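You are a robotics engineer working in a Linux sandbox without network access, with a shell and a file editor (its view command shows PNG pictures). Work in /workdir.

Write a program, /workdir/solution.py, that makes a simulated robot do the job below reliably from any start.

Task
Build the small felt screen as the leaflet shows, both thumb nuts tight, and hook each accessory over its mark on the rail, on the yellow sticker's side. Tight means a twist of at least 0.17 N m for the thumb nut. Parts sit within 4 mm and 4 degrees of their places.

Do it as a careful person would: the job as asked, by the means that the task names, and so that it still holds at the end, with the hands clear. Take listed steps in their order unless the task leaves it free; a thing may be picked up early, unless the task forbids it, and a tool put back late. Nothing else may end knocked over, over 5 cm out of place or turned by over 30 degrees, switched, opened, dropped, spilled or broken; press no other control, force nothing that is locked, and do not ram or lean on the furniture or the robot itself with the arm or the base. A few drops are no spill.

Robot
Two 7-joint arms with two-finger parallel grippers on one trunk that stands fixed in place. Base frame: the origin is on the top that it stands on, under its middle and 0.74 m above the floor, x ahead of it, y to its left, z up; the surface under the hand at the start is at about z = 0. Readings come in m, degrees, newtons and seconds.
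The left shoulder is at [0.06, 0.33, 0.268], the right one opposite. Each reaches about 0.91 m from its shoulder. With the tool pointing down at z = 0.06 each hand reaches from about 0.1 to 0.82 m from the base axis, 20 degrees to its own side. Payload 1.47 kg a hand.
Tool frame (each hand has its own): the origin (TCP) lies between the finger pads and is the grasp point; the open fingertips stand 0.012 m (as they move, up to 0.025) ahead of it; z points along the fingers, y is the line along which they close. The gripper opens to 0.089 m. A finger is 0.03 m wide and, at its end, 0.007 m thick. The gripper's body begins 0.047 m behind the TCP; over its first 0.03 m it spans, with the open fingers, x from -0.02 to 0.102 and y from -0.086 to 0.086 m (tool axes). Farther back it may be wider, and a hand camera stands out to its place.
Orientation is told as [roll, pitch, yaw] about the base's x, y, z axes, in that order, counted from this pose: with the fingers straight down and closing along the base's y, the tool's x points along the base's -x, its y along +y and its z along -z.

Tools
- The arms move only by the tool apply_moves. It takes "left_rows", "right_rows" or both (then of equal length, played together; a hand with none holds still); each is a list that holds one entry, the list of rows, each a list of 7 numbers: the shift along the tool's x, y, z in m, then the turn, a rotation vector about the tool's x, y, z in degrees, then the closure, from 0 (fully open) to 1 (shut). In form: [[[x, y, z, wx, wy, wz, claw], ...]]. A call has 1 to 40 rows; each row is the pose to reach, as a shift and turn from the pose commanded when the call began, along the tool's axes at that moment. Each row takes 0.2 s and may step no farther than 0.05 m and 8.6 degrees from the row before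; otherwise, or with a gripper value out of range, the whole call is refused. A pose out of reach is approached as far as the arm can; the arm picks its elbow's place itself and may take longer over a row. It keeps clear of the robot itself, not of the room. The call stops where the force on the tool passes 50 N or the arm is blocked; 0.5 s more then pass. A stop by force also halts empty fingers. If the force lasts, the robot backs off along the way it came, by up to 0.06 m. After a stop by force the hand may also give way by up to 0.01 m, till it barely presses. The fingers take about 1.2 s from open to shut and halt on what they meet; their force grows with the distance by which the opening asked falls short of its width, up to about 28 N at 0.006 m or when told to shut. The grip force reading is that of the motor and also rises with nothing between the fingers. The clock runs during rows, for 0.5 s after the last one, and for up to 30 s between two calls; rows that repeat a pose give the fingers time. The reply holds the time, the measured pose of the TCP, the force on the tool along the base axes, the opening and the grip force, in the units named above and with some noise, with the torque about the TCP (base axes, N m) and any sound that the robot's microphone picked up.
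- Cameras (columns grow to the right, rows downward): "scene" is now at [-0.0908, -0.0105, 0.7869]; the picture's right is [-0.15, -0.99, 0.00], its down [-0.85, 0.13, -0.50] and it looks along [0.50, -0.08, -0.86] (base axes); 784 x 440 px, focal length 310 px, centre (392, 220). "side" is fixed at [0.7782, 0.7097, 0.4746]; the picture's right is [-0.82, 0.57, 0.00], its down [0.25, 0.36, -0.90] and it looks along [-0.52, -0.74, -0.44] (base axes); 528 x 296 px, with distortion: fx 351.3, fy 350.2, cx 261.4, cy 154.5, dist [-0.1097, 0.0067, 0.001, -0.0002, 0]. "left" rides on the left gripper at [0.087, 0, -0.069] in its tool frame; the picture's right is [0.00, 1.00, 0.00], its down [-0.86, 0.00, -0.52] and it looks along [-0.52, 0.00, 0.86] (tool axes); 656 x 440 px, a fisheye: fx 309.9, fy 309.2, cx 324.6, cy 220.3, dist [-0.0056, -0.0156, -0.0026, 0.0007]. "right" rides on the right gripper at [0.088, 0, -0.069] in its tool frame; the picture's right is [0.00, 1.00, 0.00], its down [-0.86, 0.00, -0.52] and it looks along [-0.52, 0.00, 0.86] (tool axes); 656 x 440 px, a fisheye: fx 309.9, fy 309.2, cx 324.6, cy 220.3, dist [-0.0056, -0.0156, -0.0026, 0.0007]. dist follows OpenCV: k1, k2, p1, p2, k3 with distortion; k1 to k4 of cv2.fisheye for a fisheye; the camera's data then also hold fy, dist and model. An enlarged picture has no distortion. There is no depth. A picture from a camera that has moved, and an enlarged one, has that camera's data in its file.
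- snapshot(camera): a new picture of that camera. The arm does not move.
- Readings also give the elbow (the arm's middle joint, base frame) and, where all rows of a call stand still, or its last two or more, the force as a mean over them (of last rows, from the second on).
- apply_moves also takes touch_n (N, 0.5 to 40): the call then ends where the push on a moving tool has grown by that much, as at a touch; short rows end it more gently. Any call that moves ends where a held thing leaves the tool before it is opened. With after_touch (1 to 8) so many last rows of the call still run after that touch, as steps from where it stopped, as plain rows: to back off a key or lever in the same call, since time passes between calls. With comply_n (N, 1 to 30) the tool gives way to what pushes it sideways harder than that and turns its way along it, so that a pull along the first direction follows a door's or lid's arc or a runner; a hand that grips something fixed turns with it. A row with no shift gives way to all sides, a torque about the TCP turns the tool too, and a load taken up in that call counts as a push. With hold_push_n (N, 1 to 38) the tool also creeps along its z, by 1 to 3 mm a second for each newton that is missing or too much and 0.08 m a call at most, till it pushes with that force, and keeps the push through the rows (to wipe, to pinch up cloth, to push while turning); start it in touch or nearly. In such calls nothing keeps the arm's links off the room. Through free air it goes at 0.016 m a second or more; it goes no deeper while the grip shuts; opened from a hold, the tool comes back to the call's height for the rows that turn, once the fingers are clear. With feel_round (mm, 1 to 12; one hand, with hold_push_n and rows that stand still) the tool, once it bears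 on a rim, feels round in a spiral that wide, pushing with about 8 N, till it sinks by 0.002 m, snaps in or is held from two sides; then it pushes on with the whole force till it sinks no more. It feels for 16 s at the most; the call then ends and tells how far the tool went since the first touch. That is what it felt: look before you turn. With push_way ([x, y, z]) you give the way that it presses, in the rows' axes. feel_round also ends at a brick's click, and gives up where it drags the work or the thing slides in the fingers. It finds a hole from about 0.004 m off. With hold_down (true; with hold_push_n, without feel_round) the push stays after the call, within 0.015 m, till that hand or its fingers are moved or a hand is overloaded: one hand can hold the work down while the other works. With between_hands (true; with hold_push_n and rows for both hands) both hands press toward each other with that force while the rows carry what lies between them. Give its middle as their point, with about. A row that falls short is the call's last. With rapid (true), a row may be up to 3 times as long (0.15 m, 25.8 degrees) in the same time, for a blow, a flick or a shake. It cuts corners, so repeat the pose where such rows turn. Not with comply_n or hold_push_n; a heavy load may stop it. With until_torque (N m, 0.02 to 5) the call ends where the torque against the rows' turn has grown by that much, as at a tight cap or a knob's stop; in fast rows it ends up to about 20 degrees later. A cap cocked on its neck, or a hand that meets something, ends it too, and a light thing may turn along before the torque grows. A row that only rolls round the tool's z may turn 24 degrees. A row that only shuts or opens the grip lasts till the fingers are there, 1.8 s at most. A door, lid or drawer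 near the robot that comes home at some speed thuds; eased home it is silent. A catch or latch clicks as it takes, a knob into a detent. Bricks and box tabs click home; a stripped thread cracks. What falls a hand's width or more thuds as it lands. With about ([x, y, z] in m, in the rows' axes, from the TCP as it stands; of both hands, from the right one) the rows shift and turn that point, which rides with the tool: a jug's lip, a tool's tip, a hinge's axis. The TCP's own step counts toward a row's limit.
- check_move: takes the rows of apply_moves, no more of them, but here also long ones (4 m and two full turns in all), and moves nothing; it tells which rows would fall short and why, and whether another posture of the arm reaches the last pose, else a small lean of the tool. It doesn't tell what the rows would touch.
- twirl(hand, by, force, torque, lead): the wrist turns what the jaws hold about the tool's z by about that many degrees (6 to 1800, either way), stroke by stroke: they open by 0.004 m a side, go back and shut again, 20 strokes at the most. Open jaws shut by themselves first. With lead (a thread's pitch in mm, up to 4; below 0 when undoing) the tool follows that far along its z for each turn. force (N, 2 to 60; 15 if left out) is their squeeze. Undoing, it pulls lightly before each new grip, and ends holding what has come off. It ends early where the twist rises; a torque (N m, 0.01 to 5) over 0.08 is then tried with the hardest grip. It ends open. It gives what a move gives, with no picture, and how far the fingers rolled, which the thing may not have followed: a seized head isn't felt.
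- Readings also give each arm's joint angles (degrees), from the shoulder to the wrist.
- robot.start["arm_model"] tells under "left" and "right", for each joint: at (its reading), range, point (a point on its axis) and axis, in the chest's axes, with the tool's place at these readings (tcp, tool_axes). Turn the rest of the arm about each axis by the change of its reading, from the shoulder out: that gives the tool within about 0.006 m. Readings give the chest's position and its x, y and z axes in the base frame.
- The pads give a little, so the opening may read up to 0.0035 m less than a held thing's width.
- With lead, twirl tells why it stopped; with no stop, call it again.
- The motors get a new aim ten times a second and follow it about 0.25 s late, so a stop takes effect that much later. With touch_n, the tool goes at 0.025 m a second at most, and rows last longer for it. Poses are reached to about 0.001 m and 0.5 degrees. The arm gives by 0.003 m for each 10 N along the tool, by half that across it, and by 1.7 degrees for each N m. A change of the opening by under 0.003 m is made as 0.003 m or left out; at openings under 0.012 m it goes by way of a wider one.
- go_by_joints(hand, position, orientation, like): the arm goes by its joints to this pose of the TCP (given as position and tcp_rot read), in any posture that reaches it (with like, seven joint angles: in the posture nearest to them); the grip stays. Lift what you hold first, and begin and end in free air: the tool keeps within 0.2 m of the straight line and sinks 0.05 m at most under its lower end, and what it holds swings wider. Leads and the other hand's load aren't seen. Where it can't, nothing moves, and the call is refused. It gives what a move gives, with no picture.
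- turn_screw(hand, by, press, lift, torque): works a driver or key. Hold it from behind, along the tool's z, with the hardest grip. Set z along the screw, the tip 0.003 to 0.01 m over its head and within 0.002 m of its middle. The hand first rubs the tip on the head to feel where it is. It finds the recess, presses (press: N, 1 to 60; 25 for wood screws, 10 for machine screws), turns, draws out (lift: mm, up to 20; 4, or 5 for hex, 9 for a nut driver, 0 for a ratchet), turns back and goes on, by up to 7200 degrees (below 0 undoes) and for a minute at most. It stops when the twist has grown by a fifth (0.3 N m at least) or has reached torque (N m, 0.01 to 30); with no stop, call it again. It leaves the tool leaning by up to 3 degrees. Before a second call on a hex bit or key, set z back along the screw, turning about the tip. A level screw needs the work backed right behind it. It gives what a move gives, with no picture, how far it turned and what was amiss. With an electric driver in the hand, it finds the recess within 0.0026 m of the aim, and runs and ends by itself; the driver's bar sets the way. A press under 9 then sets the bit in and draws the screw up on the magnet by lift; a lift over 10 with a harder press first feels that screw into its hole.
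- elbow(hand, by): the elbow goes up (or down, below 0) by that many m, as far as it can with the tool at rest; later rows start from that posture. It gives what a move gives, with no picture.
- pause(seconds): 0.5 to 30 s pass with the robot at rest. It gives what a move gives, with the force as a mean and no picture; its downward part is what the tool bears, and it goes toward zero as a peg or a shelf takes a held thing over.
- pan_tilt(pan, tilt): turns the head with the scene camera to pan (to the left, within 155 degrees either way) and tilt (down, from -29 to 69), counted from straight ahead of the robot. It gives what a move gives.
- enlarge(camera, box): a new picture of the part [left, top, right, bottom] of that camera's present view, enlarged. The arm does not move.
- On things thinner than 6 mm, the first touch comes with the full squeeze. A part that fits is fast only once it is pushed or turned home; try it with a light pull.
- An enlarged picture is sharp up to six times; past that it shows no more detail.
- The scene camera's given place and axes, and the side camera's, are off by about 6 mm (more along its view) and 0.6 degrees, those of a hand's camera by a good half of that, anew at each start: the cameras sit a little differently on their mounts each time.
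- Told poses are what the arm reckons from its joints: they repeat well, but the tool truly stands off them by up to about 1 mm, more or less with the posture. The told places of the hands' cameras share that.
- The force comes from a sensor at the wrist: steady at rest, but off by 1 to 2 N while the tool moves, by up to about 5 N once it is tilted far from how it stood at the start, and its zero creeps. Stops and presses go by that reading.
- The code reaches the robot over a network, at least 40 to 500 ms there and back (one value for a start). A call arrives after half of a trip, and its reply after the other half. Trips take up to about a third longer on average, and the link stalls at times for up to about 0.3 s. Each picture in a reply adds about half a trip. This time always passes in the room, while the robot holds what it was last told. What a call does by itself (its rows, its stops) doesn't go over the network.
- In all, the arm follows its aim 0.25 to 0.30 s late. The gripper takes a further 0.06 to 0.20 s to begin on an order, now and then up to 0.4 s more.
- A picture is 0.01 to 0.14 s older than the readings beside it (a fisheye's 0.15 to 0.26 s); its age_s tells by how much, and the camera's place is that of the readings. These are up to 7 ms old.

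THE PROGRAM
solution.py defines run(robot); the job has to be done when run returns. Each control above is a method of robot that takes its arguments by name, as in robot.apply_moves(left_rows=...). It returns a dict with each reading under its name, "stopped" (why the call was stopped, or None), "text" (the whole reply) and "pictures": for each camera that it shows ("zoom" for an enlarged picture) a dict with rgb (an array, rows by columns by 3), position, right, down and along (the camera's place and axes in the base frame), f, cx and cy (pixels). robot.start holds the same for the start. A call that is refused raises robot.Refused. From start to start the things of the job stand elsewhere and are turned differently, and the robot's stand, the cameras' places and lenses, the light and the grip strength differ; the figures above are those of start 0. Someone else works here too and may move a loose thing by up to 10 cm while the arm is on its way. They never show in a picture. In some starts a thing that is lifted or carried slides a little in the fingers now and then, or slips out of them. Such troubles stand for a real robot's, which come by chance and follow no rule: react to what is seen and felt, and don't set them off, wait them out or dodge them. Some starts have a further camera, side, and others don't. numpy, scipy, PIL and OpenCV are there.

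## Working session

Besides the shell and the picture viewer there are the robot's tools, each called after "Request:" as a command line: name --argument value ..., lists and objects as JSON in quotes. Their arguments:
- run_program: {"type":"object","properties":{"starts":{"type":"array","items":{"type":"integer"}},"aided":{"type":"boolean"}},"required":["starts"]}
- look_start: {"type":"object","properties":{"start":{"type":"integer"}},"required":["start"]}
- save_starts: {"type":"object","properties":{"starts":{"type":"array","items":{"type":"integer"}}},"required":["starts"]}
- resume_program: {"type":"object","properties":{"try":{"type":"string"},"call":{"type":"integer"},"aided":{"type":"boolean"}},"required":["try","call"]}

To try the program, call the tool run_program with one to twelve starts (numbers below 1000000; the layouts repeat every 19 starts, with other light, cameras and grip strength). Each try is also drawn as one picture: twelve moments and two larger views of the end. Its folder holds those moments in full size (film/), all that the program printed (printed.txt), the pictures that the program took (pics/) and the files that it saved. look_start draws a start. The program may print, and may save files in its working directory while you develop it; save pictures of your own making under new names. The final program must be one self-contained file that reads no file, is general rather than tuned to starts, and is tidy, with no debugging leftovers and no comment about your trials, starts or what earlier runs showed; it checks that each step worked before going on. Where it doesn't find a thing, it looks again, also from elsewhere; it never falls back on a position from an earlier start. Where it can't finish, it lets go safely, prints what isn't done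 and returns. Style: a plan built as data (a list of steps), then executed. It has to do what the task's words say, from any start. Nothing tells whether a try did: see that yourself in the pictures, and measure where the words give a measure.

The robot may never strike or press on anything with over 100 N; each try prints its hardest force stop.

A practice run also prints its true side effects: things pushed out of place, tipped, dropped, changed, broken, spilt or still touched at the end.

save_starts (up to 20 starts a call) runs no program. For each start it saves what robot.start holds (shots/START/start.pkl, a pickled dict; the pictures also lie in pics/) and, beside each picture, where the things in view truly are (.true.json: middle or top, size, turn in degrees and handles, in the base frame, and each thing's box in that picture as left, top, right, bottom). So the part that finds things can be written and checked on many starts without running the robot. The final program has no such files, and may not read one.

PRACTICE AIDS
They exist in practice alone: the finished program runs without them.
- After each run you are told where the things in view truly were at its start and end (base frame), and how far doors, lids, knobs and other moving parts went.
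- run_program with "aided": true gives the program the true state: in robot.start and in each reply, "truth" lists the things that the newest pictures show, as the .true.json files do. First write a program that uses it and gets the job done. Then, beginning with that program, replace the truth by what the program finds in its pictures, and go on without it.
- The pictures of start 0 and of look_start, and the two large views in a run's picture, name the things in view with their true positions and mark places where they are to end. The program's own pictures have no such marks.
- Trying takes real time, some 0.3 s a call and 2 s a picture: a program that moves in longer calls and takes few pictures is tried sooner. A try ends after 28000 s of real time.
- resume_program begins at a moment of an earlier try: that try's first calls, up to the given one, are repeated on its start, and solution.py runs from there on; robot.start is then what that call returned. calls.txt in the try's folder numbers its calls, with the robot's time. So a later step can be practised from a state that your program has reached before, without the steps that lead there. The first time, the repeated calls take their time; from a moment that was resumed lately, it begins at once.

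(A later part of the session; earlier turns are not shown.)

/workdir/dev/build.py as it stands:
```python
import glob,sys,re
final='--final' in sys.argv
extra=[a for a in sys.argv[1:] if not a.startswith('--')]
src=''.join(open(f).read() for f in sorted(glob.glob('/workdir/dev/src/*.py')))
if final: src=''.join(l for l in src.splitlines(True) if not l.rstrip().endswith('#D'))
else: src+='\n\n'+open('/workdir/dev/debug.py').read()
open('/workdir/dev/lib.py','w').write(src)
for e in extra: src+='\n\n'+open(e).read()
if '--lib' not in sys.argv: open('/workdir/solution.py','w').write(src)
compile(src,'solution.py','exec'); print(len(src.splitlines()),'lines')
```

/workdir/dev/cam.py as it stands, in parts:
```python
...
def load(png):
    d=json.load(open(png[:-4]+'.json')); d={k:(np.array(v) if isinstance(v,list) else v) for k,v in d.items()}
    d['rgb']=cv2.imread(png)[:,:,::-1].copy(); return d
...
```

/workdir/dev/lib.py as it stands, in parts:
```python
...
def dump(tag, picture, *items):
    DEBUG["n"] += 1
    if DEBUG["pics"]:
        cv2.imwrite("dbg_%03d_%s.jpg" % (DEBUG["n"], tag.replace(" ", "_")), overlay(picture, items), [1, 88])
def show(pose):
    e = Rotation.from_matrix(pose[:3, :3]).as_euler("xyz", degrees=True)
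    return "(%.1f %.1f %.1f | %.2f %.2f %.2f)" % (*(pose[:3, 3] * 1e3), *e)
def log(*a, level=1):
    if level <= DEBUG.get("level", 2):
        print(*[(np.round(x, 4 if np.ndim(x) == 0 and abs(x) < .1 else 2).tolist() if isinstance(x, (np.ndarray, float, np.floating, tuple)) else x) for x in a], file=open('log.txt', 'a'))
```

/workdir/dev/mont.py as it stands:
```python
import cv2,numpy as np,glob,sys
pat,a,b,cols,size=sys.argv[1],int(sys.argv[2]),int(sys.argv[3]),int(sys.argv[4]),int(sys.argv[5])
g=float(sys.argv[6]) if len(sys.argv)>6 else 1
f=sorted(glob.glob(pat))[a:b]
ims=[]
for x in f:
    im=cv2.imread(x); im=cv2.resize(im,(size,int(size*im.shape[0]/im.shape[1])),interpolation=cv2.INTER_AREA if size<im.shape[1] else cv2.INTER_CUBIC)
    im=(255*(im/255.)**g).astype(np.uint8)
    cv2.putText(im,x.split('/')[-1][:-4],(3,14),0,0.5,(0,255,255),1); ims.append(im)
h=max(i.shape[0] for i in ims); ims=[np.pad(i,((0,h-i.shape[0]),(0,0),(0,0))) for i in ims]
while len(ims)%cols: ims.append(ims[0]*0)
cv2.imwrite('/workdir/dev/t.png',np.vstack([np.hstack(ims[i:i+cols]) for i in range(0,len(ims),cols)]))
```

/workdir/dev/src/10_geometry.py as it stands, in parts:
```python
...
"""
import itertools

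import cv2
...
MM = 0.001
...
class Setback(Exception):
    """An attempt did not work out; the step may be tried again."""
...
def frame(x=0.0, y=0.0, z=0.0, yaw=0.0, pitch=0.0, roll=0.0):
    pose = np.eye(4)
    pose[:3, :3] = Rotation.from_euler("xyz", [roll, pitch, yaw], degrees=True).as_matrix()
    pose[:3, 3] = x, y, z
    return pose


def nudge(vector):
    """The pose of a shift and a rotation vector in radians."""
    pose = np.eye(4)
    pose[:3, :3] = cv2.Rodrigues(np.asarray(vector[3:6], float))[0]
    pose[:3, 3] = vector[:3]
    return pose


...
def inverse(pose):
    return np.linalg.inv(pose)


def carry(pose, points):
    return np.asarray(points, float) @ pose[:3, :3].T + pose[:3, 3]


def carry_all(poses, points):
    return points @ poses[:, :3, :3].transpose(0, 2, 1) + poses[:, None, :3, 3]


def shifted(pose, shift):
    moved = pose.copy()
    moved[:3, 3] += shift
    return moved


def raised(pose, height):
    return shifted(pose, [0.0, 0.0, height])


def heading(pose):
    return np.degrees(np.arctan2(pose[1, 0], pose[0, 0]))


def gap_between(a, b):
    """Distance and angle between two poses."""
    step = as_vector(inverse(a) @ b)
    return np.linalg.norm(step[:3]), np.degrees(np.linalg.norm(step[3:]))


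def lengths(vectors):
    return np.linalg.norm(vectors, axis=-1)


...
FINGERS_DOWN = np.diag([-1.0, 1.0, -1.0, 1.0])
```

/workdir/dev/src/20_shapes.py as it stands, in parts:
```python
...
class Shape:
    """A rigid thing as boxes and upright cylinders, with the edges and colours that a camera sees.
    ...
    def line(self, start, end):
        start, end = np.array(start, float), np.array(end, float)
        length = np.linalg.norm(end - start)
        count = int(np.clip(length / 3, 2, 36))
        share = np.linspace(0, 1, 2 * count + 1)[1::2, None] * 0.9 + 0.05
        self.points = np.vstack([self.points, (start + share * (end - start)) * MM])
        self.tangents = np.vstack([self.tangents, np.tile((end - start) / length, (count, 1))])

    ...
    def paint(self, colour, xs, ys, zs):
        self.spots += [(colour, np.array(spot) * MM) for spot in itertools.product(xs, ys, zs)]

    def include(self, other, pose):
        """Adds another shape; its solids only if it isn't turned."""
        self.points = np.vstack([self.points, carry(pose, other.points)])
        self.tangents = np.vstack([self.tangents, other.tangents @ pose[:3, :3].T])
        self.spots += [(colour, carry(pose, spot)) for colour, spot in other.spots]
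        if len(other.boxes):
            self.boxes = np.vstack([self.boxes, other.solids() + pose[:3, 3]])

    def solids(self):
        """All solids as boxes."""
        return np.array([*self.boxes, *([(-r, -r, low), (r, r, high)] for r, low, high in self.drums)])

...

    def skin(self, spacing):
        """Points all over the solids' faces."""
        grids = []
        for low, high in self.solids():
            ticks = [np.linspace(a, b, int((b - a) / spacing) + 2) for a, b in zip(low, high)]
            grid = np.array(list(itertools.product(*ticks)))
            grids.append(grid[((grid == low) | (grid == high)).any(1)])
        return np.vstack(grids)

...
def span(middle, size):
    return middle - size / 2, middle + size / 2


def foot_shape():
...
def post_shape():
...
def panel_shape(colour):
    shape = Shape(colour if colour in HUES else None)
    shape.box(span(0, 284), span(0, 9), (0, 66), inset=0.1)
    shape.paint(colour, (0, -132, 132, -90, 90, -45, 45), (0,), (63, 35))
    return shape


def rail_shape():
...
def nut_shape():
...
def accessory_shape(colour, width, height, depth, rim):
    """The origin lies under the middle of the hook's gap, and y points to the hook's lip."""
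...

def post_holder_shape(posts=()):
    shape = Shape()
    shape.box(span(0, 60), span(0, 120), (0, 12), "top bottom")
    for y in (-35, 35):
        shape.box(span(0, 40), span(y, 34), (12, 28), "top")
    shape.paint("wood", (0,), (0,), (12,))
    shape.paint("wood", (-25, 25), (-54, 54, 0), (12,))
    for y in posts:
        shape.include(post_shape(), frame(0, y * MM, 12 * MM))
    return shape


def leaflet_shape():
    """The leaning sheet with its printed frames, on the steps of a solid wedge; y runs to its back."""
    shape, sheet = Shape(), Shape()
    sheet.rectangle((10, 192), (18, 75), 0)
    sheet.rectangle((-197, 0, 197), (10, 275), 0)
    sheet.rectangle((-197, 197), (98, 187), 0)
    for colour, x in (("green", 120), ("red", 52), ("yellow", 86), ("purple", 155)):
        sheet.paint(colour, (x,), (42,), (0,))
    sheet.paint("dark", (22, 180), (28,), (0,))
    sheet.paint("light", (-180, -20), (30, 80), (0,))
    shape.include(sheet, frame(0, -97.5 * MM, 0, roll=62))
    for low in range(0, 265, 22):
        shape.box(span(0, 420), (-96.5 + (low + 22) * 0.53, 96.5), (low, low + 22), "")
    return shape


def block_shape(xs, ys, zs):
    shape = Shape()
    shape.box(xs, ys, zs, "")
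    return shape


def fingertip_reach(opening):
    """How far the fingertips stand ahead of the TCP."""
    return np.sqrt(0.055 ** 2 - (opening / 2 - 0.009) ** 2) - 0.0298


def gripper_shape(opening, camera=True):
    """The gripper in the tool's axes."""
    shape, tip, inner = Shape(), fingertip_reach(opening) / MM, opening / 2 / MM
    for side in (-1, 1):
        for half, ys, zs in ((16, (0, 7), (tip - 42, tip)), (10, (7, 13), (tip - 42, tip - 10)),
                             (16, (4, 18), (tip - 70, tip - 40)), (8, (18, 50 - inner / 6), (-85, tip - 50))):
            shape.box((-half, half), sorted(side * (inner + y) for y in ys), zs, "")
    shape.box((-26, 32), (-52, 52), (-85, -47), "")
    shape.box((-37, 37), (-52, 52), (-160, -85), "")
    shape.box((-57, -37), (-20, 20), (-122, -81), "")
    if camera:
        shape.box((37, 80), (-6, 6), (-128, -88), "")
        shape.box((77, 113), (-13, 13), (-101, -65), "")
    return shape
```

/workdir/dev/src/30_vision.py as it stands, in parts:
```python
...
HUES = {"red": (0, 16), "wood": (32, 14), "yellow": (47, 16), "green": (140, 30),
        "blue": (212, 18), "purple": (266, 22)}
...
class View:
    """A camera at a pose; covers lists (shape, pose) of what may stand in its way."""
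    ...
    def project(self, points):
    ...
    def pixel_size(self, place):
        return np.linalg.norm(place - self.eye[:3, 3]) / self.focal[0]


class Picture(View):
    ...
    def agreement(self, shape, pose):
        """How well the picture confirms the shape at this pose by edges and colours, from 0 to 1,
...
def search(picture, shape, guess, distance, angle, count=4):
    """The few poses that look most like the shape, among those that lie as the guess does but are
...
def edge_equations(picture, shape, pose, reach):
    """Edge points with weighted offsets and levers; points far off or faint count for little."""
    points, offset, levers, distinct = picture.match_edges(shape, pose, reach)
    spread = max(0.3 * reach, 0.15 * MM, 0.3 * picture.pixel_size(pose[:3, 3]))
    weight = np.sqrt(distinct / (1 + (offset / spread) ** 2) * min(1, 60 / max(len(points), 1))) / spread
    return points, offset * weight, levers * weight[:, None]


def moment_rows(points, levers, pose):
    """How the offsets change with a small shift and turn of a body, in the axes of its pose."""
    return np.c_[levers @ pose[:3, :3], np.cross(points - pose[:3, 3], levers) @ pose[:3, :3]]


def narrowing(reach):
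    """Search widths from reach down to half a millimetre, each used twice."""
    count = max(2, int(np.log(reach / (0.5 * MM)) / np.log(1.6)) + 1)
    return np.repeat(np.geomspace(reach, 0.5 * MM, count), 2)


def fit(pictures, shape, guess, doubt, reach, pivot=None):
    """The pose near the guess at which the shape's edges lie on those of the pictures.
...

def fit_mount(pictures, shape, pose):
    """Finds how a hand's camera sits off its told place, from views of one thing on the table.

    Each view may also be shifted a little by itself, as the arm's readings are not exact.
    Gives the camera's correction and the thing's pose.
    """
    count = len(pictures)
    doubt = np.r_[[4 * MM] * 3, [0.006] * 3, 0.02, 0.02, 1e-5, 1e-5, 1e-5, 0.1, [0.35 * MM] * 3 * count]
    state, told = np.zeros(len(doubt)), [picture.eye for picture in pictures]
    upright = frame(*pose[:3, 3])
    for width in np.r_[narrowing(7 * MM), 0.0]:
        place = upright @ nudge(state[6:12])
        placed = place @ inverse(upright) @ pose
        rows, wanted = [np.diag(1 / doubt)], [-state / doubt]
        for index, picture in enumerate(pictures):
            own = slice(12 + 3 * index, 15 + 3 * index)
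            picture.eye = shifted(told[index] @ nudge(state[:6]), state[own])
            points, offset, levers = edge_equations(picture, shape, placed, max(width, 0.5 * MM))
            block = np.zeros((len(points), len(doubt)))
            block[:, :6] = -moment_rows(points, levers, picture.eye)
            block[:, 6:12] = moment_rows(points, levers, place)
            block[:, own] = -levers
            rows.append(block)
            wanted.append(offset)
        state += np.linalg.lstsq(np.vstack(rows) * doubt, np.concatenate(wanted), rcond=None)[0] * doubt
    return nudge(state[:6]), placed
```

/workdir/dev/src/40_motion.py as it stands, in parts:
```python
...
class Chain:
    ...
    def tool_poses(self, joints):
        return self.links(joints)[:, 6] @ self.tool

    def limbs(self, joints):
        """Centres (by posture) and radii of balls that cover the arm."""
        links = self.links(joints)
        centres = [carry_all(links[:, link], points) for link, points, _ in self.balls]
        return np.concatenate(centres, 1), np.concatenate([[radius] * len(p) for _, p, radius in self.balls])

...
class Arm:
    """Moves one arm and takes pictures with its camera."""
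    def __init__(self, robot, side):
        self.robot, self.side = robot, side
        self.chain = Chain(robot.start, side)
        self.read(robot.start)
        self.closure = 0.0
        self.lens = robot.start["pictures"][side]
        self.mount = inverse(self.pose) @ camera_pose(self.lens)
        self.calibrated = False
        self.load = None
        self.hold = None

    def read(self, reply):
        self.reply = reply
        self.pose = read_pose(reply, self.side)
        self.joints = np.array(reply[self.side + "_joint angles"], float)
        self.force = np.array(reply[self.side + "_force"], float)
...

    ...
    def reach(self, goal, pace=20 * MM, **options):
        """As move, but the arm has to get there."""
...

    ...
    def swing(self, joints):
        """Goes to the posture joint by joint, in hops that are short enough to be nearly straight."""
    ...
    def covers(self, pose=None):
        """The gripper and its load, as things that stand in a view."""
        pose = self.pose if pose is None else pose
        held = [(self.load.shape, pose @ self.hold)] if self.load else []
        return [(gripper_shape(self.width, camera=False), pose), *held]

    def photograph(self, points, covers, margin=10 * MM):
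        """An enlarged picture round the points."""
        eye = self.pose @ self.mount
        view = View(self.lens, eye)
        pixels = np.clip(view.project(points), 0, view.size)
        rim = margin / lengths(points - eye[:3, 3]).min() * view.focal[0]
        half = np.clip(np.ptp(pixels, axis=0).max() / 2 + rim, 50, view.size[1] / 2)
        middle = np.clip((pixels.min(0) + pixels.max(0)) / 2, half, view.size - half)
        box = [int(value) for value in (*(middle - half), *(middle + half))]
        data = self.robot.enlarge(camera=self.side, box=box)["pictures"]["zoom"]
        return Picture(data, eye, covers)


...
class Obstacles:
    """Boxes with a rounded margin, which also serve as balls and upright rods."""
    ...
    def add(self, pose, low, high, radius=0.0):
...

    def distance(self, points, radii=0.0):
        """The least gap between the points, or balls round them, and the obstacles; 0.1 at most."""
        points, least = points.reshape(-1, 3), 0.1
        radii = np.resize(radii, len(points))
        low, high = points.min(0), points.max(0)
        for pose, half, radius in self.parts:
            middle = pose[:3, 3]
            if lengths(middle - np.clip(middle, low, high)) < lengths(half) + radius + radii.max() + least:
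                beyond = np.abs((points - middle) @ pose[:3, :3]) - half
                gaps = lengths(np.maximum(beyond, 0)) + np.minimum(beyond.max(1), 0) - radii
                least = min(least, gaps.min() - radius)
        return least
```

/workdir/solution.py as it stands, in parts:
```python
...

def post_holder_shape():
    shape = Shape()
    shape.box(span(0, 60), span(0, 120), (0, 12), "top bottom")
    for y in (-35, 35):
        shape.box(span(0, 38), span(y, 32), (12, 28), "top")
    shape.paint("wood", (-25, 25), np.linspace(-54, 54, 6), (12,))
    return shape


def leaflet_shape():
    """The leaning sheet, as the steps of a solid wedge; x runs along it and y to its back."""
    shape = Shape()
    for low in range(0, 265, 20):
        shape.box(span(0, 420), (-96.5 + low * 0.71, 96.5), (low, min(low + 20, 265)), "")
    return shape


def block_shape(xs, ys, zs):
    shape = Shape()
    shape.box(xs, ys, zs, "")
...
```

```bash
cd /workdir; python3 - <<'E'
p='dev/src/20_shapes.py'; s=open(p).read()
a=s.index('def post_holder_shape'); b=s.index('def leaflet_shape')
s=s[:a]+'''def post_holder_shape():
    shape = Shape()
    shape.box(span(0, 60), span(0, 120), (0, 12), "top bottom")
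    for y in (-35, 35):
        shape.box(span(0, 40), span(y, 34), (12, 28), "top")
    shape.paint("wood", (0,), (0,), (12,))
    shape.paint("wood", (-25, 25), (-54, 54, 0), (12,))
    return shape


def panel_holder_shape():
    shape = Shape()
    shape.box(span(0, 140), span(0, 80), (0, 12), "bottom")
    for y in (-33, -15, 15, 33):
        shape.box(span(0, 140), span(y, 8), (12, 28), "")
    return shape


'''+s[b:]
s=s.replace('''        self.spots += [(colour, carry(pose, spot)) for colour, spot in other.spots]
        if len(other.boxes):
            self.boxes = np.vstack([self.boxes, other.solids() + pose[:3, 3]])
''','''        self.spots += [(colour, carry(pose, spot)) for colour, spot in other.spots]
        self.boxes = np.vstack([self.boxes, other.solids() + pose[:3, 3]])
''').replace('"""Adds another shape; its solids only if it isn\'t turned."""','"""Adds another shape; one with solids must not be turned."""')
s=s.replace("for r, low, high in self.drums)])","for r, low, high in self.drums)]).reshape(-1, 2, 3)")
s=s.replace("def gripper_shape(opening, camera=True):","@functools.lru_cache(None)\ndef gripper_shape(opening, camera=True):")
a=s.index('def block_shape'); b=s.index('def fingertip_reach'); s=s[:a]+s[b:]
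s=s.replace('''    def skin(self, spacing):
        """Points all over the solids' faces."""
        grids = []
        for low, high in self.solids():
            ticks = [np.linspace(a, b, int((b - a) / spacing) + 2) for a, b in zip(low, high)]''','''    @functools.cached_property
    def skin(self):
        """Points all over the solids' faces."""
        grids = []
        for low, high in self.solids():
            ticks = [np.linspace(a, b, int((b - a) / (11 * MM)) + 2) for a, b in zip(low, high)]''')
open(p,'w').write(s)
p='dev/src/10_geometry.py'; s=open(p).read()
s=s.replace("import itertools\n","import functools\nimport itertools\nfrom dataclasses import dataclass\n")
open(p,'w').write(s)
p='dev/src/40_motion.py'; s=open(p).read()
s=s.replace("gripper_shape(self.width, camera=False)","gripper_shape(round(self.width, 3), camera=False)")
s=s.replace('''        self.calibrated = False
''','')
s=s.replace('''    def photograph(self, points, covers, margin=10 * MM):
        """An enlarged picture round the points."""
        eye = self.pose @ self.mount
        view = View(self.lens, eye)
        pixels = np.clip(view.project(points), 0, view.size)
        rim = margin / lengths(points - eye[:3, 3]).min() * view.focal[0]
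        half = np.clip(np.ptp(pixels, axis=0).max() / 2 + rim, 50, view.size[1] / 2)
        middle = np.clip((pixels.min(0) + pixels.max(0)) / 2, half, view.size - half)
        box = [int(value) for value in (*(middle - half), *(middle + half))]
        data = self.robot.enlarge(camera=self.side, box=box)["pictures"]["zoom"]
        return Picture(data, eye, covers)
''','''    def photograph(self, covers, points=None, margin=15 * MM):
        """The camera's whole view, or an enlarged picture round the points."""
        view = View(self.lens, self.pose @ self.mount)
        if points is None:
            data = self.robot.snapshot(camera=self.side)["pictures"][self.side]
        else:
            points = np.atleast_2d(points)
            pixels = np.clip(view.project(points), 0, view.size)
            half = np.ptp(pixels, axis=0).max() / 2 + margin / view.pixel_size(points.mean(0))
            half = np.clip(half, 50, view.size[1] / 2)
            middle = np.clip((pixels.min(0) + pixels.max(0)) / 2, half, view.size - half)
            box = [int(value) for value in (*(middle - half), *(middle + half))]
            data = self.robot.enlarge(camera=self.side, box=box)["pictures"]["zoom"]
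        return Picture(data, view.eye, self.covers() + covers)
''')
s=s.replace('''    def distance(self, points''','''    def add_thing(self, shape, pose):
        for low, high in shape.solids():
            self.add(pose, low, high)
        return self

    def distance(self, points''')
open(p,'w').write(s)
p='dev/src/30_vision.py'; s=open(p).read()
a=s.index('def fit_mount')
s=s[:a]+'''def fit_mount(pictures, shape, poses):
    """Finds how a hand's camera sits off its told place, from views of one thing on the table
    and the pose that each of them gives for it.

    Each view may also be shifted a little by itself, as the arm's readings are not exact.
    Gives the camera's correction and the thing's pose.
    """
    doubt = np.r_[[4 * MM] * 3, [0.006] * 3, 0.02, 0.02, 1e-5, 1e-5, 1e-5, 0.1, [0.35 * MM] * 3 * len(poses)]
    state = np.r_[np.zeros(12), np.ravel([(poses[0] - pose)[:3, 3] for pose in poses])]
    told, upright = [picture.eye for picture in pictures], frame(*poses[0][:2, 3])
    state[14::3] -= poses[0][2, 3]
    for width in narrowing(2.5 * MM):
        place = upright @ nudge(state[6:12])
        placed = place @ frame(yaw=heading(poses[0]))
        rows, wanted = [np.diag(1 / doubt)], [-state / doubt]
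        for index, picture in enumerate(pictures):
            own = slice(12 + 3 * index, 15 + 3 * index)
            picture.eye = shifted(told[index] @ nudge(state[:6]), state[own])
            points, offset, levers = edge_equations(picture, shape, placed, width)
            block = np.zeros((len(points), len(doubt)))
            block[:, :6] = -moment_rows(points, levers, picture.eye)
            block[:, 6:12] = moment_rows(points, levers, place)
            block[:, own] = -levers
            rows.append(block)
            wanted.append(offset)
        state += np.linalg.lstsq(np.vstack(rows) * doubt, np.concatenate(wanted), rcond=None)[0] * doubt
    log("mount", show(nudge(state[:6])), "own", state[12:] * 1e3)  #D
    return nudge(state[:6]), placed


'''
open(p,'w').write(s)
E
cat > dev/src/45_things.py <<'E'
# ---------------------------------------------------------------- the things of the job

@dataclass
class Grip:
    """One way to hold a thing: the tool's pose in the thing's axes."""
    pose: np.ndarray
    width: float
    cost: float
    for_fitting: bool

    @property
    def opening(self):
        return round(self.width + 13 * MM, 3)


def grips(pinch, depth, width, yaws, fitting_tilt):
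    """Grips at a point (mm) with the fingertips depth beyond it, leaning about the closing line."""
    lead = frame(z=depth * MM - fingertip_reach(width * MM))
    return [Grip(frame(*np.array(pinch) * MM, yaw, tilt) @ FINGERS_DOWN @ lead, width * MM,
                 abs(tilt) / 14, abs(tilt) <= fitting_tilt)
            for yaw in yaws for tilt in (0, -14, 14, -28, 28, -42, 42)]


class Thing:
    """turns are the yaws at which it looks the same, and sights the points (mm) that fix its pose."""

    def __init__(self, shape, turns=(0,), sights=(), grips=()):
        self.shape, self.turns = shape, turns
        self.sights = np.array(sights) * MM
        self.grips = sorted(grips, key=lambda grip: grip.cost)
        self.name = self.pose = None

    def offset(self, pose, other):
        """How far the corners at one pose lie from those at the other."""
        corners = self.shape.corners()
        return min(lengths(carry(pose @ frame(yaw=turn), corners) - carry(other, corners)).max()
                   for turn in self.turns)


def accessory(colour, width, height, depth, rim):
    return Thing(accessory_shape(colour, width, height, depth, rim), sights=[(0, -10, height - 10)],
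                 grips=grips((0, 0, height - 6), 7, 27, (0, 180), 14)
                 + grips((0, -8, height - 8), 10, width, (90, 270), -1))


def make_things():
    both_ways = (0, 180)
    things = {
        "leaflet": Thing(leaflet_shape()),
        "foot": Thing(foot_shape(), sights=[(-150, 12.5, 25), (150, 12.5, 25)]),
        "post holder": Thing(post_holder_shape(), both_ways),
        "panel holder": Thing(panel_holder_shape()),
        "rail": Thing(rail_shape(), both_ways, [(-135, 0, 14), (135, 0, 14)], grips((0, 0, 9), 7, 20, both_ways, 14)),
        "pen cup": accessory("red", 46, 93, 41, 75),
        "card pocket": accessory("yellow", 50, 68, 31, 40),
        "clip dish": accessory("green", 48, 53, 47, 20),
        "headset hook": accessory("purple", 26, 73, 48, 0),
    }
    for colour in ("grey", "blue"):
        things[colour + " panel"] = Thing(panel_shape(colour), both_ways, [(-135, 0, 55), (135, 0, 55)],
                                          grips((0, 0, 54), 12, 9, both_ways, 28))
    for order in ("first", "second"):
        things[order + " post"] = Thing(post_shape(), both_ways, [(0, 0, 150)],
                                        grips((0, 0, 141), 15, 20, both_ways, 28))
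        things[order + " nut"] = Thing(nut_shape(), range(0, 360, 30), [(0, 0, 15)],
                                       grips((0, 0, 17), 6, 25, range(0, 360, 30), 0))
    for name, thing in things.items():
        thing.name = name
    return things


# What is looked for as one group at the start, with each member's place in it.
GROUPS = [
    {"leaflet": frame()},
    {"foot": frame()},
    {"blue panel": frame(0, 0.024, 0.012), "grey panel": frame(0, -0.024, 0.012), "panel holder": frame()},
    {"post holder": frame(), "first post": frame(0, -0.035, 0.012), "second post": frame(0, 0.035, 0.012)},
    *({name: frame()} for name in ("rail", "pen cup", "card pocket", "clip dish", "headset hook",
                                   "first nut", "second nut")),
]


E
cat > dev/src/50_bench.py <<'E'
# ---------------------------------------------------------------- getting about and finding things

SAFE_HEIGHT = 0.40
ON_TABLE = (5, 5, 0.7, 0.1, 0.1, 4)


class Bench:
    """The arms and what is known of the things; moves the hands through free space and looks."""

    def __init__(self, robot):
        self.robot = robot
        self.arms = [Arm(robot, "right"), Arm(robot, "left")]
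        self.things = make_things()

    def standing(self, but=()):
        held = [arm.load for arm in self.arms]
        return [thing for thing in self.things.values()
                if thing.pose is not None and thing not in held and thing not in but]

    def covers(self):
        return [(thing.shape, thing.pose) for thing in self.standing()]

    def obstacles(self, but=(), extra=()):
        """The things, the head's mast, and the room behind the leaflet, where other work stands."""
        obstacles = Obstacles()
        for shape, pose in [(thing.shape, thing.pose) for thing in self.standing(but)] + list(extra):
            obstacles.add_thing(shape, pose)
        obstacles.add(frame(), (-0.03, 0, 0), (0, 0, 0.8), 0.045)
        obstacles.add(frame(), (0, -0.03, 0.1), (0.07, 0.03, 0.17))
        if self.things["leaflet"].pose is not None:
            obstacles.add(self.things["leaflet"].pose, (-0.9, 0.1, 0), (0.9, 0.6, 0.3))
        return obstacles

    def clearance(self, arm, postures, obstacles, opening=None, loaded=True):
        """The least gap that the arm, its gripper and its load keep at these postures."""
        skin = gripper_shape(round(arm.width if opening is None else opening, 3)).skin
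        if loaded and arm.load:
            skin = np.vstack([skin, carry(arm.hold, arm.load.shape.skin)])
        points = carry_all(arm.chain.tool_poses(postures), skin)
        bases = Obstacles()
        for other in self.arms:
            base = frame(*other.chain.shoulder[:2])
            bases.add(base, (0, 0, 0), (0, 0, 0.15), 0.062)
            bases.add(base, (0, 0, 0.2), (0, 0, 0.27), 0.095)
        return min(obstacles.distance(points), obstacles.distance(*arm.chain.limbs(postures)),
                   bases.distance(points), points[..., 2].min() + 15 * MM)

    def overhead(self, arm, joints, height):
        """A posture like this one with the hand at least so high, drawn in or out as it takes."""
        pose = arm.chain.tool_poses(joints)[0]
        if pose[2, 3] >= height:
            return joints
        outward = (pose[:3, 3] - arm.chain.shoulder) * (1, 1, 0)
        for share in (0, 0.25, 0.5, 1):
            shift = share * (0.4 / lengths(outward) - 1) * outward + (0, 0, height - pose[2, 3])
            postures = [posture for posture in arm.chain.postures(shifted(pose, shift))
                        if np.abs(posture - joints).max() < 100]
            if postures:
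                return min(postures, key=lambda posture: lengths(posture - joints))
        return joints

    def travel(self, arm, goal):
        """Takes the hand to the pose by the lowest way that keeps clear of everything."""
        obstacles, routes = self.obstacles(), []
        here = self.clearance(arm, arm.joints, obstacles)
        for end in sorted(arm.chain.postures(goal), key=lambda end: abs(end[2]) + abs(end[6] - arm.joints[6]) / 8)[:2]:
            enough = min(25 * MM, 0.8 * here, 0.8 * self.clearance(arm, end, obstacles))
            for height in (0, 0.14, 0.22, 0.3, 0.38, 0.46):
                stops = [arm.joints, self.overhead(arm, arm.joints, height), self.overhead(arm, end, height), end]
                legs = [np.linspace(a, b, int(np.abs(b - a).max() / 3) + 2) for a, b in zip(stops, stops[1:])]
                gap = min(self.clearance(arm, leg, obstacles) for leg in legs)
                routes.append((gap, stops))
                if gap >= enough > 0:
                    break
            else:
                continue
            routes = routes[-1:]
            break
        gap, stops = max(routes, key=lambda route: route[0], default=(-1, None))
        log("travel", arm.side, show(goal), "gap", gap, "here", here)  #D
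        if gap < min(3 * MM, here - 1 * MM):
            raise Setback(f"there is no free way for the {arm.side} hand")
        for stop in stops[1:]:
            if np.abs(stop - arm.joints).max() > 3:
                arm.swing(stop)
        arm.reach(goal)

    def lookout(self, arm, azimuth):
        """The pose high over the table from which a hand overlooks it, turned outward by azimuth."""
        x, y = arm.chain.shoulder[:2]
        return frame(x, y, SAFE_HEIGHT, azimuth * np.sign(y)) @ frame(0.4, yaw=180, pitch=22) @ FINGERS_DOWN

    def park(self, arm):
        goal = self.lookout(arm, 70)
        if gap_between(arm.pose, goal)[0] > 0.02:
            self.travel(arm, goal)

    def make_room_for(self, arm):
        for other in self.arms:
            if other is not arm:
                self.park(other)

    def viewpoint(self, arm, point, yaw, distance, aside=0.0):
        """A free pose from which the hand's camera sees the point, as near to this yaw as can be."""
        obstacles = self.obstacles()
        ray = np.array([-0.3, aside, 1.0]) / np.hypot(1.044, aside)
        turns = [(turn, tilt, more) for turn in (0, 180, 45, -45, 90, -90, 135, -135)
                 for tilt in (0, -18, 18, -35, 35) for more in (0, 0.04, 0.09, 0.16)]
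        for turn, tilt, more in sorted(turns, key=lambda t: min(abs(t[0]), 70) / 25 + abs(t[1]) / 18 + t[2] / 0.05):
            pose = frame(*point, yaw + turn, tilt) @ FINGERS_DOWN @ frame(*-(arm.mount[:3, 3] + (distance + more) * ray))
            postures = arm.chain.postures(pose)
            if len(postures) and self.clearance(arm, postures[0], obstacles) > 18 * MM:
                return pose
        raise Setback(f"the {arm.side} hand's camera cannot get near enough")

    def look(self, arm, point, yaw, distance, margin, aside=0.0):
        self.travel(arm, self.viewpoint(arm, point, yaw, distance, aside))
        return arm.photograph(self.covers(), point, margin)

    def best_match(self, pictures, shape, guess, distance, angle, doubt=ON_TABLE):
        """The pose near the guess that goes best with the pictures, and its rating."""
        starts = [guess] + [pose for picture in pictures for pose in search(picture, shape, guess, distance, angle, 2)]
        best = 0.0, guess
        for start in starts:
            pose = fit(pictures, shape, start, doubt, 3 * MM)
            rating = np.mean([picture.agreement(shape, pose)[0] for picture in pictures])
            best = max(best, (rating, pose), key=lambda match: match[0])
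        for picture in pictures: dump("match", picture, (shape, best[1]))  #D
        log("match", best[0], show(best[1]), "moved", show(inverse(guess) @ best[1]))  #D
        return best

    def pick_out(self, pictures, thing, members, rests=(frame(),)):
        """Searches the whole table for a thing, or a group of them; several pictures that agree count most."""
        shape = Shape(thing.shape.colour if len(members) == 1 else None)
        for name, place in members.items():
            shape.include(self.things[name].shape, place)
        shape = thing.shape if len(members) == 1 else shape
        others, finds = self.obstacles(), []
        for index, picture in enumerate(pictures):
            picture.covers[1:] = self.covers()
            for rest in rests:
                for start in search(picture, shape, frame(0.42, -0.1) @ rest, 0.7, 180 * (len(thing.turns) < 3), 3):
                    pose = fit([picture], shape, start, (5, 5, 3, 0.3, 0.3, 4), 4 * MM)
                    rating, in_view = picture.agreement(shape, pose)
                    pose = shifted(start, (pose - start)[:3, 3] * (1, 1, 0))
                    if others.distance(carry(pose, shape.skin)) > -9 * MM:
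                        finds.append((rating * min(1, in_view / 0.7), index, pose))

        def support(pose):
            return sum(max([rating ** 2 for rating, source, other in finds
                            if source == index and thing.offset(pose, other) < 30 * MM], default=0)
                       for index in range(len(pictures)))

        ranked = sorted(((support(pose), rating, pose) for rating, _, pose in finds), key=lambda find: find[:2])
        log("pick out", thing.name, [(round(float(a), 2), round(float(b), 2), show(c)) for a, b, c in ranked[::-1][:2]])  #D
        if ranked and ranked[-1][0] > 0.12:
            for name, place in members.items():
                self.things[name].pose = ranked[-1][2] @ place

    def overview(self, arm, azimuths):
        self.make_room_for(arm)
        pictures = []
        for azimuth in azimuths:
            self.travel(arm, self.lookout(arm, azimuth))
            pictures.append(arm.photograph([]))
        return pictures

    def survey(self):
        """Finds all things and sets the hands' cameras right."""
        for arm in self.arms:
            arm.reach(raised(arm.pose, SAFE_HEIGHT - arm.pose[2, 3]))
        views = {arm: [] for arm in self.arms}
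        for azimuths in ((30, -10, -45), (55, 10, -28, -65)):
            missing = [group for group in GROUPS if self.things[next(iter(group))].pose is None]
            for arm in self.arms if missing else ():
                views[arm] += self.overview(arm, azimuths)
            for group in missing:
                self.pick_out(sum(views.values(), []), self.things[next(iter(group))], group)
        missing = [name for name, thing in self.things.items() if thing.pose is None]
        if missing:
            raise Setback("not found: " + ", ".join(missing))
        for arm in self.arms[::-1]:
            correction = self.calibrate(arm)
            for picture in views[arm]:
                picture.eye = picture.eye @ correction
        pictures = sum(views.values(), [])
        for thing in self.standing(but=[self.things["foot"]]):
            for picture in pictures:
                picture.covers[1:] = self.covers()
            thing.pose = fit(pictures, thing.shape, thing.pose, (9, 9, 0.1, 0.1, 0.1, 4), 10 * MM)
            log("refit", thing.name, show(thing.pose))  #D

    def calibrate(self, arm):
        """Corrects the camera's mount by views of the foot, or of a nearer thing, from all round."""
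        self.make_room_for(arm)
        handy = arm.chain.shoulder * (1, 0.5, 0) + (0.35, 0, 0)
        nearest = sorted((thing for thing in self.standing() if thing.shape.colour in HUES),
                         key=lambda thing: lengths(thing.pose[:3, 3] - handy))
        for thing in [self.things["foot"], *nearest]:
            point = min(carry(thing.pose, thing.sights), key=lambda point: lengths(point - handy))
            if lengths((point - arm.chain.shoulder)[:2]) > 0.58:
                continue
            pictures, poses = [], []
            for turn, distance in ((0, 0.3), (90, 0.17), (180, 0.3), (270, 0.17), (180, 0.17)):
                try:
                    picture = self.look(arm, point, heading(thing.pose) + turn, distance, distance / 2.5)
                except Setback:
                    continue
                rating, pose = self.best_match([picture], thing.shape, thing.pose, 25 * MM, 5, (5, 5, 4, 0.4, 0.4, 3))
                if rating > 0.4:
                    pictures.append(picture)
                    poses.append(pose)
            if len(pictures) >= 3:
                correction, thing.pose = fit_mount(pictures, thing.shape, poses)
                arm.mount = arm.mount @ correction
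                return correction
        raise Setback(f"the {arm.side} hand's camera could not be set right")


E
cat > dev/x1.py <<'E'
def run(robot):
    b = Bench(robot)
    b.survey()
E
python3 dev/build.py dev/x1.py
```

```text
1136 lines
```

Request:
run_program --starts '[29,30]'

```text
start 29: the program ran to its end; ended at 169 s after 83 calls; force stops 0; side effects: none; picture: runs/010_start29/film.png
truly, at the start (base frame, m): screen foot middle [0.185, -0.072, 0.016], turned -77.0 degrees; grooved post middle [0.185, -0.389, 0.101], turned -115.0 degrees; grooved post middle [0.248, -0.419, 0.101], turned -115.0 degrees; grey felt panel middle [0.395, -0.329, 0.045], turned 0.0 degrees; blue felt panel middle [0.395, -0.281, 0.045], turned 0.0 degrees; top rail middle [0.378, -0.037, 0.007], turned -96.0 degrees; pen cup middle [0.322, 0.187, 0.047], turned 148.0 degrees; card pocket middle [0.185, 0.162, 0.034], turned 110.0 degrees; clip dish middle [0.454, 0.195, 0.027], turned -55.0 degrees; headset hook middle [0.461, 0.061, 0.037], turned -13.0 degrees; thumb nut middle [0.472, -0.068, 0.011], turned -25.0 degrees; thumb nut middle [0.21, 0.401, 0.011], turned -89.0 degrees; panel holder middle [0.395, -0.305, 0.014], turned -90.0 degrees; leaflet middle [0.663, 0.003, 0.133], turned -89.0 degrees; post holder middle [0.217, -0.404, 0.014], turned -115.0 degrees
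truly, at the end (base frame, m): screen foot middle [0.185, -0.072, 0.016], turned -77.0 degrees; grooved post middle [0.185, -0.389, 0.101], turned -115.0 degrees; grooved post middle [0.248, -0.419, 0.101], turned -115.0 degrees; grey felt panel middle [0.395, -0.329, 0.045], turned 0.0 degrees; blue felt panel middle [0.395, -0.281, 0.045], turned 0.0 degrees; top rail middle [0.378, -0.037, 0.007], turned -96.0 degrees; pen cup middle [0.322, 0.187, 0.047], turned 148.0 degrees; card pocket middle [0.185, 0.162, 0.034], turned 110.0 degrees; clip dish middle [0.454, 0.195, 0.027], turned -55.0 degrees; headset hook middle [0.461, 0.061, 0.037], turned -13.0 degrees; thumb nut middle [0.472, -0.068, 0.011], turned -25.0 degrees; thumb nut middle [0.21, 0.401, 0.011], turned -89.0 degrees; panel holder middle [0.395, -0.305, 0.014], turned -90.0 degrees; post holder middle [0.217, -0.404, 0.014], turned -115.0 degrees

start 30: the program ran to its end; ended at 145 s after 81 calls; force stops 0; side effects: none; picture: runs/010_start30/film.png
truly, at the start (base frame, m): screen foot middle [0.371, -0.044, 0.016], turned -91.0 degrees; grooved post middle [0.227, -0.447, 0.101], turned -56.0 degrees; grooved post middle [0.285, -0.407, 0.101], turned -56.0 degrees; grey felt panel middle [0.502, -0.338, 0.045], turned 22.0 degrees; blue felt panel middle [0.484, -0.294, 0.045], turned 22.0 degrees; top rail middle [0.499, 0.052, 0.007], turned 81.0 degrees; pen cup middle [0.214, 0.353, 0.047], turned -88.0 degrees; card pocket middle [0.342, 0.219, 0.034], turned 137.0 degrees; clip dish middle [0.517, 0.292, 0.027], turned -123.0 degrees; headset hook middle [0.228, -0.096, 0.037], turned -123.0 degrees; thumb nut middle [0.086, 0.129, 0.011], turned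 -158.0 degrees; thumb nut middle [0.325, 0.305, 0.011], turned -59.0 degrees; panel holder middle [0.493, -0.316, 0.014], turned -68.0 degrees; leaflet middle [0.656, 0.007, 0.133], turned -89.0 degrees; post holder middle [0.256, -0.427, 0.014], turned -56.0 degrees
truly, at the end (base frame, m): screen foot middle [0.371, -0.044, 0.016], turned -91.0 degrees; grooved post middle [0.227, -0.447, 0.101], turned -56.0 degrees; grooved post middle [0.285, -0.407, 0.101], turned -56.0 degrees; grey felt panel middle [0.502, -0.338, 0.045], turned 22.0 degrees; blue felt panel middle [0.484, -0.294, 0.045], turned 22.0 degrees; top rail middle [0.499, 0.052, 0.007], turned 81.0 degrees; pen cup middle [0.214, 0.353, 0.047], turned -88.0 degrees; card pocket middle [0.342, 0.219, 0.034], turned 137.0 degrees; clip dish middle [0.517, 0.292, 0.027], turned -123.0 degrees; headset hook middle [0.228, -0.096, 0.037], turned -123.0 degrees; thumb nut middle [0.086, 0.129, 0.011], turned -158.0 degrees; thumb nut middle [0.325, 0.305, 0.011], turned -59.0 degrees; panel holder middle [0.493, -0.316, 0.014], turned -68.0 degrees; leaflet middle [0.656, 0.007, 0.133], turned -89.0 degrees; post holder middle [0.256, -0.427, 0.014], turned -56.0 degrees
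```

```bash
cd /workdir; for s in 29 30; do grep -v '^  \|^travel' runs/010_start$s/log.txt | cut -c1-200; done; python3 dev/mont.py 'runs/010_start29/dbg*.jpg' 0 10 5 310
```

```text
pick out leaflet [(1.86, 0.68, '(671.3 13.3 0.0 | 0.00 0.00 -87.25)'), (1.86, 0.61, '(668.4 6.8 0.0 | 0.00 0.00 -88.82)')]
pick out foot [(0.68, 0.59, '(184.3 -67.0 0.0 | 0.00 0.00 -75.22)'), (0.68, 0.59, '(184.3 -67.0 0.0 | 0.00 0.00 -77.91)')]
pick out blue panel [(1.47, 0.72, '(398.5 -300.7 0.0 | 0.00 0.00 0.00)'), (1.47, 0.7, '(399.3 -300.6 0.0 | 0.00 0.00 0.00)')]
pick out post holder [(0.95, 0.52, '(221.4 -400.6 0.0 | 0.00 0.00 65.45)'), (0.95, 0.52, '(221.3 -401.1 0.0 | 0.00 0.00 -114.55)')]
pick out rail [(2.13, 0.9, '(377.7 -30.7 0.0 | 0.00 0.00 84.71)'), (2.13, 0.89, '(382.0 -34.6 0.0 | 0.00 0.00 -96.62)')]
pick out pen cup [(1.46, 0.91, '(312.7 173.9 0.0 | 0.00 0.00 148.50)'), (1.46, 0.52, '(311.1 178.6 0.0 | 0.00 0.00 144.00)')]
pick out card pocket [(1.74, 0.78, '(171.3 162.0 -0.0 | 0.00 0.00 105.88)'), (1.74, 0.69, '(167.0 164.3 0.0 | 0.00 0.00 111.18)')]
pick out clip dish [(3.47, 0.98, '(474.1 218.4 0.0 | 0.00 0.00 -53.18)'), (3.47, 0.91, '(479.0 213.1 0.0 | 0.00 0.00 -57.27)')]
pick out headset hook [(4.17, 0.93, '(468.5 88.8 0.0 | 0.00 0.00 0.00)'), (4.17, 0.92, '(468.5 88.8 0.0 | 0.00 0.00 -12.56)')]
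pick out first nut [(3.78, 0.97, '(477.0 -65.7 0.0 | 0.00 0.00 0.00)'), (3.78, 0.92, '(474.0 -62.1 0.0 | 0.00 0.00 0.00)')]
pick out second nut [(2.29, 0.72, '(211.4 406.2 0.0 | 0.00 0.00 0.00)'), (2.29, 0.72, '(208.7 405.6 0.0 | 0.00 0.00 0.00)')]
match 0.7200000286102295 (180.3 -73.8 -1.8 | -0.31 -0.05 -77.41) moved (5.5 -5.6 -1.8 | -0.31 -0.05 -2.18)
match 0.7400000095367432 (184.8 -76.0 -0.9 | -0.77 -0.02 -77.29) moved (8.9 -1.8 -0.9 | -0.77 -0.02 -2.06)
match 0.8399999737739563 (188.4 -72.2 -0.6 | 0.10 -0.44 -77.30) moved (6.1 2.6 -0.6 | 0.10 -0.44 -2.07)
match 0.9300000071525574 (183.5 -69.2 -2.0 | 0.20 0.11 -77.37) moved (2.0 -1.3 -2.0 | 0.20 0.11 -2.14)
match 0.9100000262260437 (188.1 -71.7 -0.4 | 0.01 -0.70 -77.21) moved (5.5 2.4 -0.4 | 0.01 -0.70 -1.98)
mount (2.7 -0.5 -1.7 | -0.37 0.22 0.07) own [-0.14, 0.49, -0.39, 0.46, -0.13, 0.04, -0.0, -0.18, -0.05, -0.21, -0.17, -0.01, -0.11, -0.01, 0.43]
match 0.9700000286102295 (178.9 -67.9 4.5 | 0.00 0.50 -77.00) moved (-6.0 -4.3 4.5 | 0.00 0.50 0.31)
match 0.9100000262260437 (180.3 -77.6 3.5 | -0.92 -0.24 -77.07) moved (3.8 -5.1 3.5 | -0.92 -0.24 0.24)
match 0.7699999809265137 (189.1 -76.6 3.1 | -0.19 -0.17 -76.88) moved (4.8 3.7 3.1 | -0.19 -0.17 0.43)
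match 0.8799999952316284 (187.9 -67.3 2.2 | 0.14 -0.24 -77.07) moved (-4.6 4.6 2.2 | 0.14 -0.24 0.24)
match 0.6100000143051147 (189.2 -75.6 2.9 | -0.68 -0.10 -76.98) moved (3.8 4.1 2.9 | -0.68 -0.10 0.34)
mount (5.0 1.0 5.3 | -0.35 -0.13 -0.24) own [0.07, 0.02, 0.04, 0.18, -0.03, -0.34, -0.17, -0.02, -0.2, -0.05, 0.2, 0.16, -0.04, -0.16, 0.31]
refit leaflet (671.7 13.2 0.0 | -0.11 0.09 -88.83)
refit post holder (216.5 -405.7 0.0 | 0.01 0.01 64.90)
refit panel holder (396.0 -304.7 0.3 | 0.04 -0.01 0.41)
refit rail (376.9 -36.7 0.1 | -0.01 -0.03 84.04)
refit pen cup (309.2 169.1 -0.1 | -0.01 0.02 149.95)
refit card pocket (169.3 156.8 -0.0 | 0.01 -0.00 106.93)
refit clip dish (471.2 208.5 -0.1 | -0.03 0.02 -57.54)
refit headset hook (464.4 84.2 0.1 | -0.06 0.05 -12.21)
refit grey panel (394.8 -328.6 12.1 | 0.02 -0.09 0.64)
refit blue panel (394.1 -281.3 12.1 | -0.04 -0.01 0.49)
refit first post (249.5 -419.9 12.0 | -0.04 -0.05 59.31)
refit first nut (470.5 -66.5 -0.0 | -0.03 -0.01 0.00)
refit second post (184.0 -391.2 12.0 | -0.02 0.01 62.66)
refit second nut (208.4 400.7 -0.1 | -0.01 0.01 -0.00)
pick out leaflet [(1.82, 0.65, '(663.7 9.9 0.0 | 0.00 0.00 -86.46)'), (1.82, 0.64, '(663.6 9.8 0.0 | 0.00 0.00 -88.82)')]
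pick out foot [(2.29, 0.79, '(368.3 -40.1 0.0 | 0.00 0.00 -88.66)'), (2.29, 0.78, '(368.3 -40.1 0.0 | 0.00 0.00 -91.34)')]
pick out blue panel [(1.96, 0.43, '(506.9 -305.3 0.0 | 0.00 0.00 20.77)'), (1.69, 0.74, '(491.9 -314.4 0.0 | 0.00 0.00 20.77)')]
pick out post holder [(0.87, 0.58, '(253.1 -426.0 0.0 | 0.00 0.00 -49.09)'), (0.87, 0.55, '(256.1 -428.7 0.0 | 0.00 0.00 122.73)')]
pick out rail [(1.51, 0.75, '(496.7 56.5 0.0 | 0.00 0.00 80.74)'), (1.51, 0.75, '(496.9 59.3 0.0 | 0.00 0.00 -99.26)')]
pick out pen cup [(1.45, 0.6, '(232.2 359.9 0.0 | 0.00 0.00 -90.00)'), (1.45, 0.55, '(237.0 362.4 0.0 | 0.00 0.00 -85.50)')]
pick out card pocket [(1.51, 0.86, '(331.0 212.1 0.0 | 0.00 0.00 137.65)'), (1.51, 0.62, '(331.1 212.0 0.0 | 0.00 0.00 153.53)')]
pick out clip dish [(2.19, 0.85, '(535.6 280.3 0.0 | 0.00 0.00 -122.73)'), (2.19, 0.81, '(535.5 280.5 0.0 | 0.00 0.00 -106.36)')]
pick out headset hook [(1.22, 0.76, '(246.9 -106.6 0.0 | 0.00 0.00 -125.58)'), (1.22, 0.58, '(250.6 -107.2 0.0 | 0.00 0.00 -125.58)')]
pick out first nut [(3.14, 0.88, '(328.6 313.2 0.0 | 0.00 0.00 0.00)'), (3.14, 0.87, '(322.6 311.9 0.0 | 0.00 0.00 0.00)')]
pick out second nut [(2.08, 0.86, '(85.3 134.1 0.0 | 0.00 0.00 0.00)'), (2.08, 0.73, '(76.5 133.2 0.0 | 0.00 0.00 0.00)')]
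match 0.6800000071525574 (367.3 -43.1 3.7 | 0.05 0.15 -91.61) moved (3.0 -1.1 3.7 | 0.05 0.15 -2.96)
match 0.9800000190734863 (369.4 -47.7 3.9 | -0.64 0.31 -91.53) moved (7.7 0.9 3.9 | -0.64 0.31 -2.87)
match 0.9300000071525574 (374.5 -45.2 4.7 | 0.06 -0.34 -91.55) moved (5.2 6.0 4.7 | 0.06 -0.34 -2.90)
match 0.8600000143051147 (372.0 -40.5 4.7 | 0.38 -0.21 -91.51) moved (0.5 3.7 4.7 | 0.38 -0.21 -2.85)
match 0.9700000286102295 (374.3 -45.1 5.4 | -0.21 -0.75 -91.57) moved (5.1 5.8 5.4 | -0.21 -0.75 -2.91)
mount (3.6 -2.3 3.7 | -0.30 0.00 -0.05) own [-0.11, 0.42, -0.34, 0.46, 0.01, -0.03, -0.12, -0.4, 0.05, -0.31, -0.07, -0.14, 0.07, 0.05, 0.42]
match 0.8899999856948853 (367.8 -45.4 5.2 | 0.22 0.35 -91.55) moved (1.4 -3.1 5.2 | 0.22 0.35 -0.05)
match 0.949999988079071 (373.0 -47.7 4.3 | -0.58 -0.25 -91.61) moved (3.5 2.1 4.3 | -0.58 -0.25 -0.11)
match 0.699999988079071 (375.2 -42.0 4.6 | 0.02 0.15 -91.54) moved (-2.2 4.3 4.6 | 0.02 0.15 -0.03)
match 0.7300000190734863 (369.8 -40.4 4.1 | 0.37 -0.08 -91.58) moved (-3.7 -1.2 4.1 | 0.37 -0.08 -0.08)
match 0.699999988079071 (375.3 -42.6 3.3 | 0.36 -0.45 -91.61) moved (-1.6 4.4 3.3 | 0.36 -0.45 -0.11)
mount (3.3 -4.9 2.7 | -0.29 0.04 0.12) own [-0.13, 0.19, 0.05, 0.29, -0.01, -0.11, 0.01, -0.45, -0.38, -0.04, -0.03, 0.29, -0.13, 0.29, 0.11]
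refit leaflet (664.4 9.8 -0.0 | 0.01 -0.01 -87.17)
refit post holder (254.4 -426.7 0.1 | 0.01 0.01 -55.96)
refit panel holder (508.6 -309.8 0.1 | 0.05 0.02 21.63)
refit rail (499.7 52.0 0.0 | 0.01 0.02 80.90)
refit pen cup (235.4 355.1 -0.0 | 0.06 0.03 -87.09)
refit card pocket (332.4 208.9 0.0 | -0.03 -0.01 138.47)
refit clip dish (537.9 278.3 -0.1 | 0.02 -0.05 -119.41)
refit headset hook (248.4 -107.1 0.0 | -0.04 -0.01 -121.66)
refit grey panel (515.8 -332.3 12.1 | 0.04 0.04 21.45)
refit blue panel (498.1 -288.3 12.1 | -0.05 0.07 21.60)
refit first post (225.7 -446.6 12.0 | -0.01 -0.03 -47.36)
refit first nut (325.2 306.5 -0.1 | 0.01 0.01 0.00)
refit second post (283.9 -406.4 12.0 | -0.01 -0.03 -48.94)
refit second nut (86.1 130.5 -0.1 | 0.00 0.02 0.00)
```

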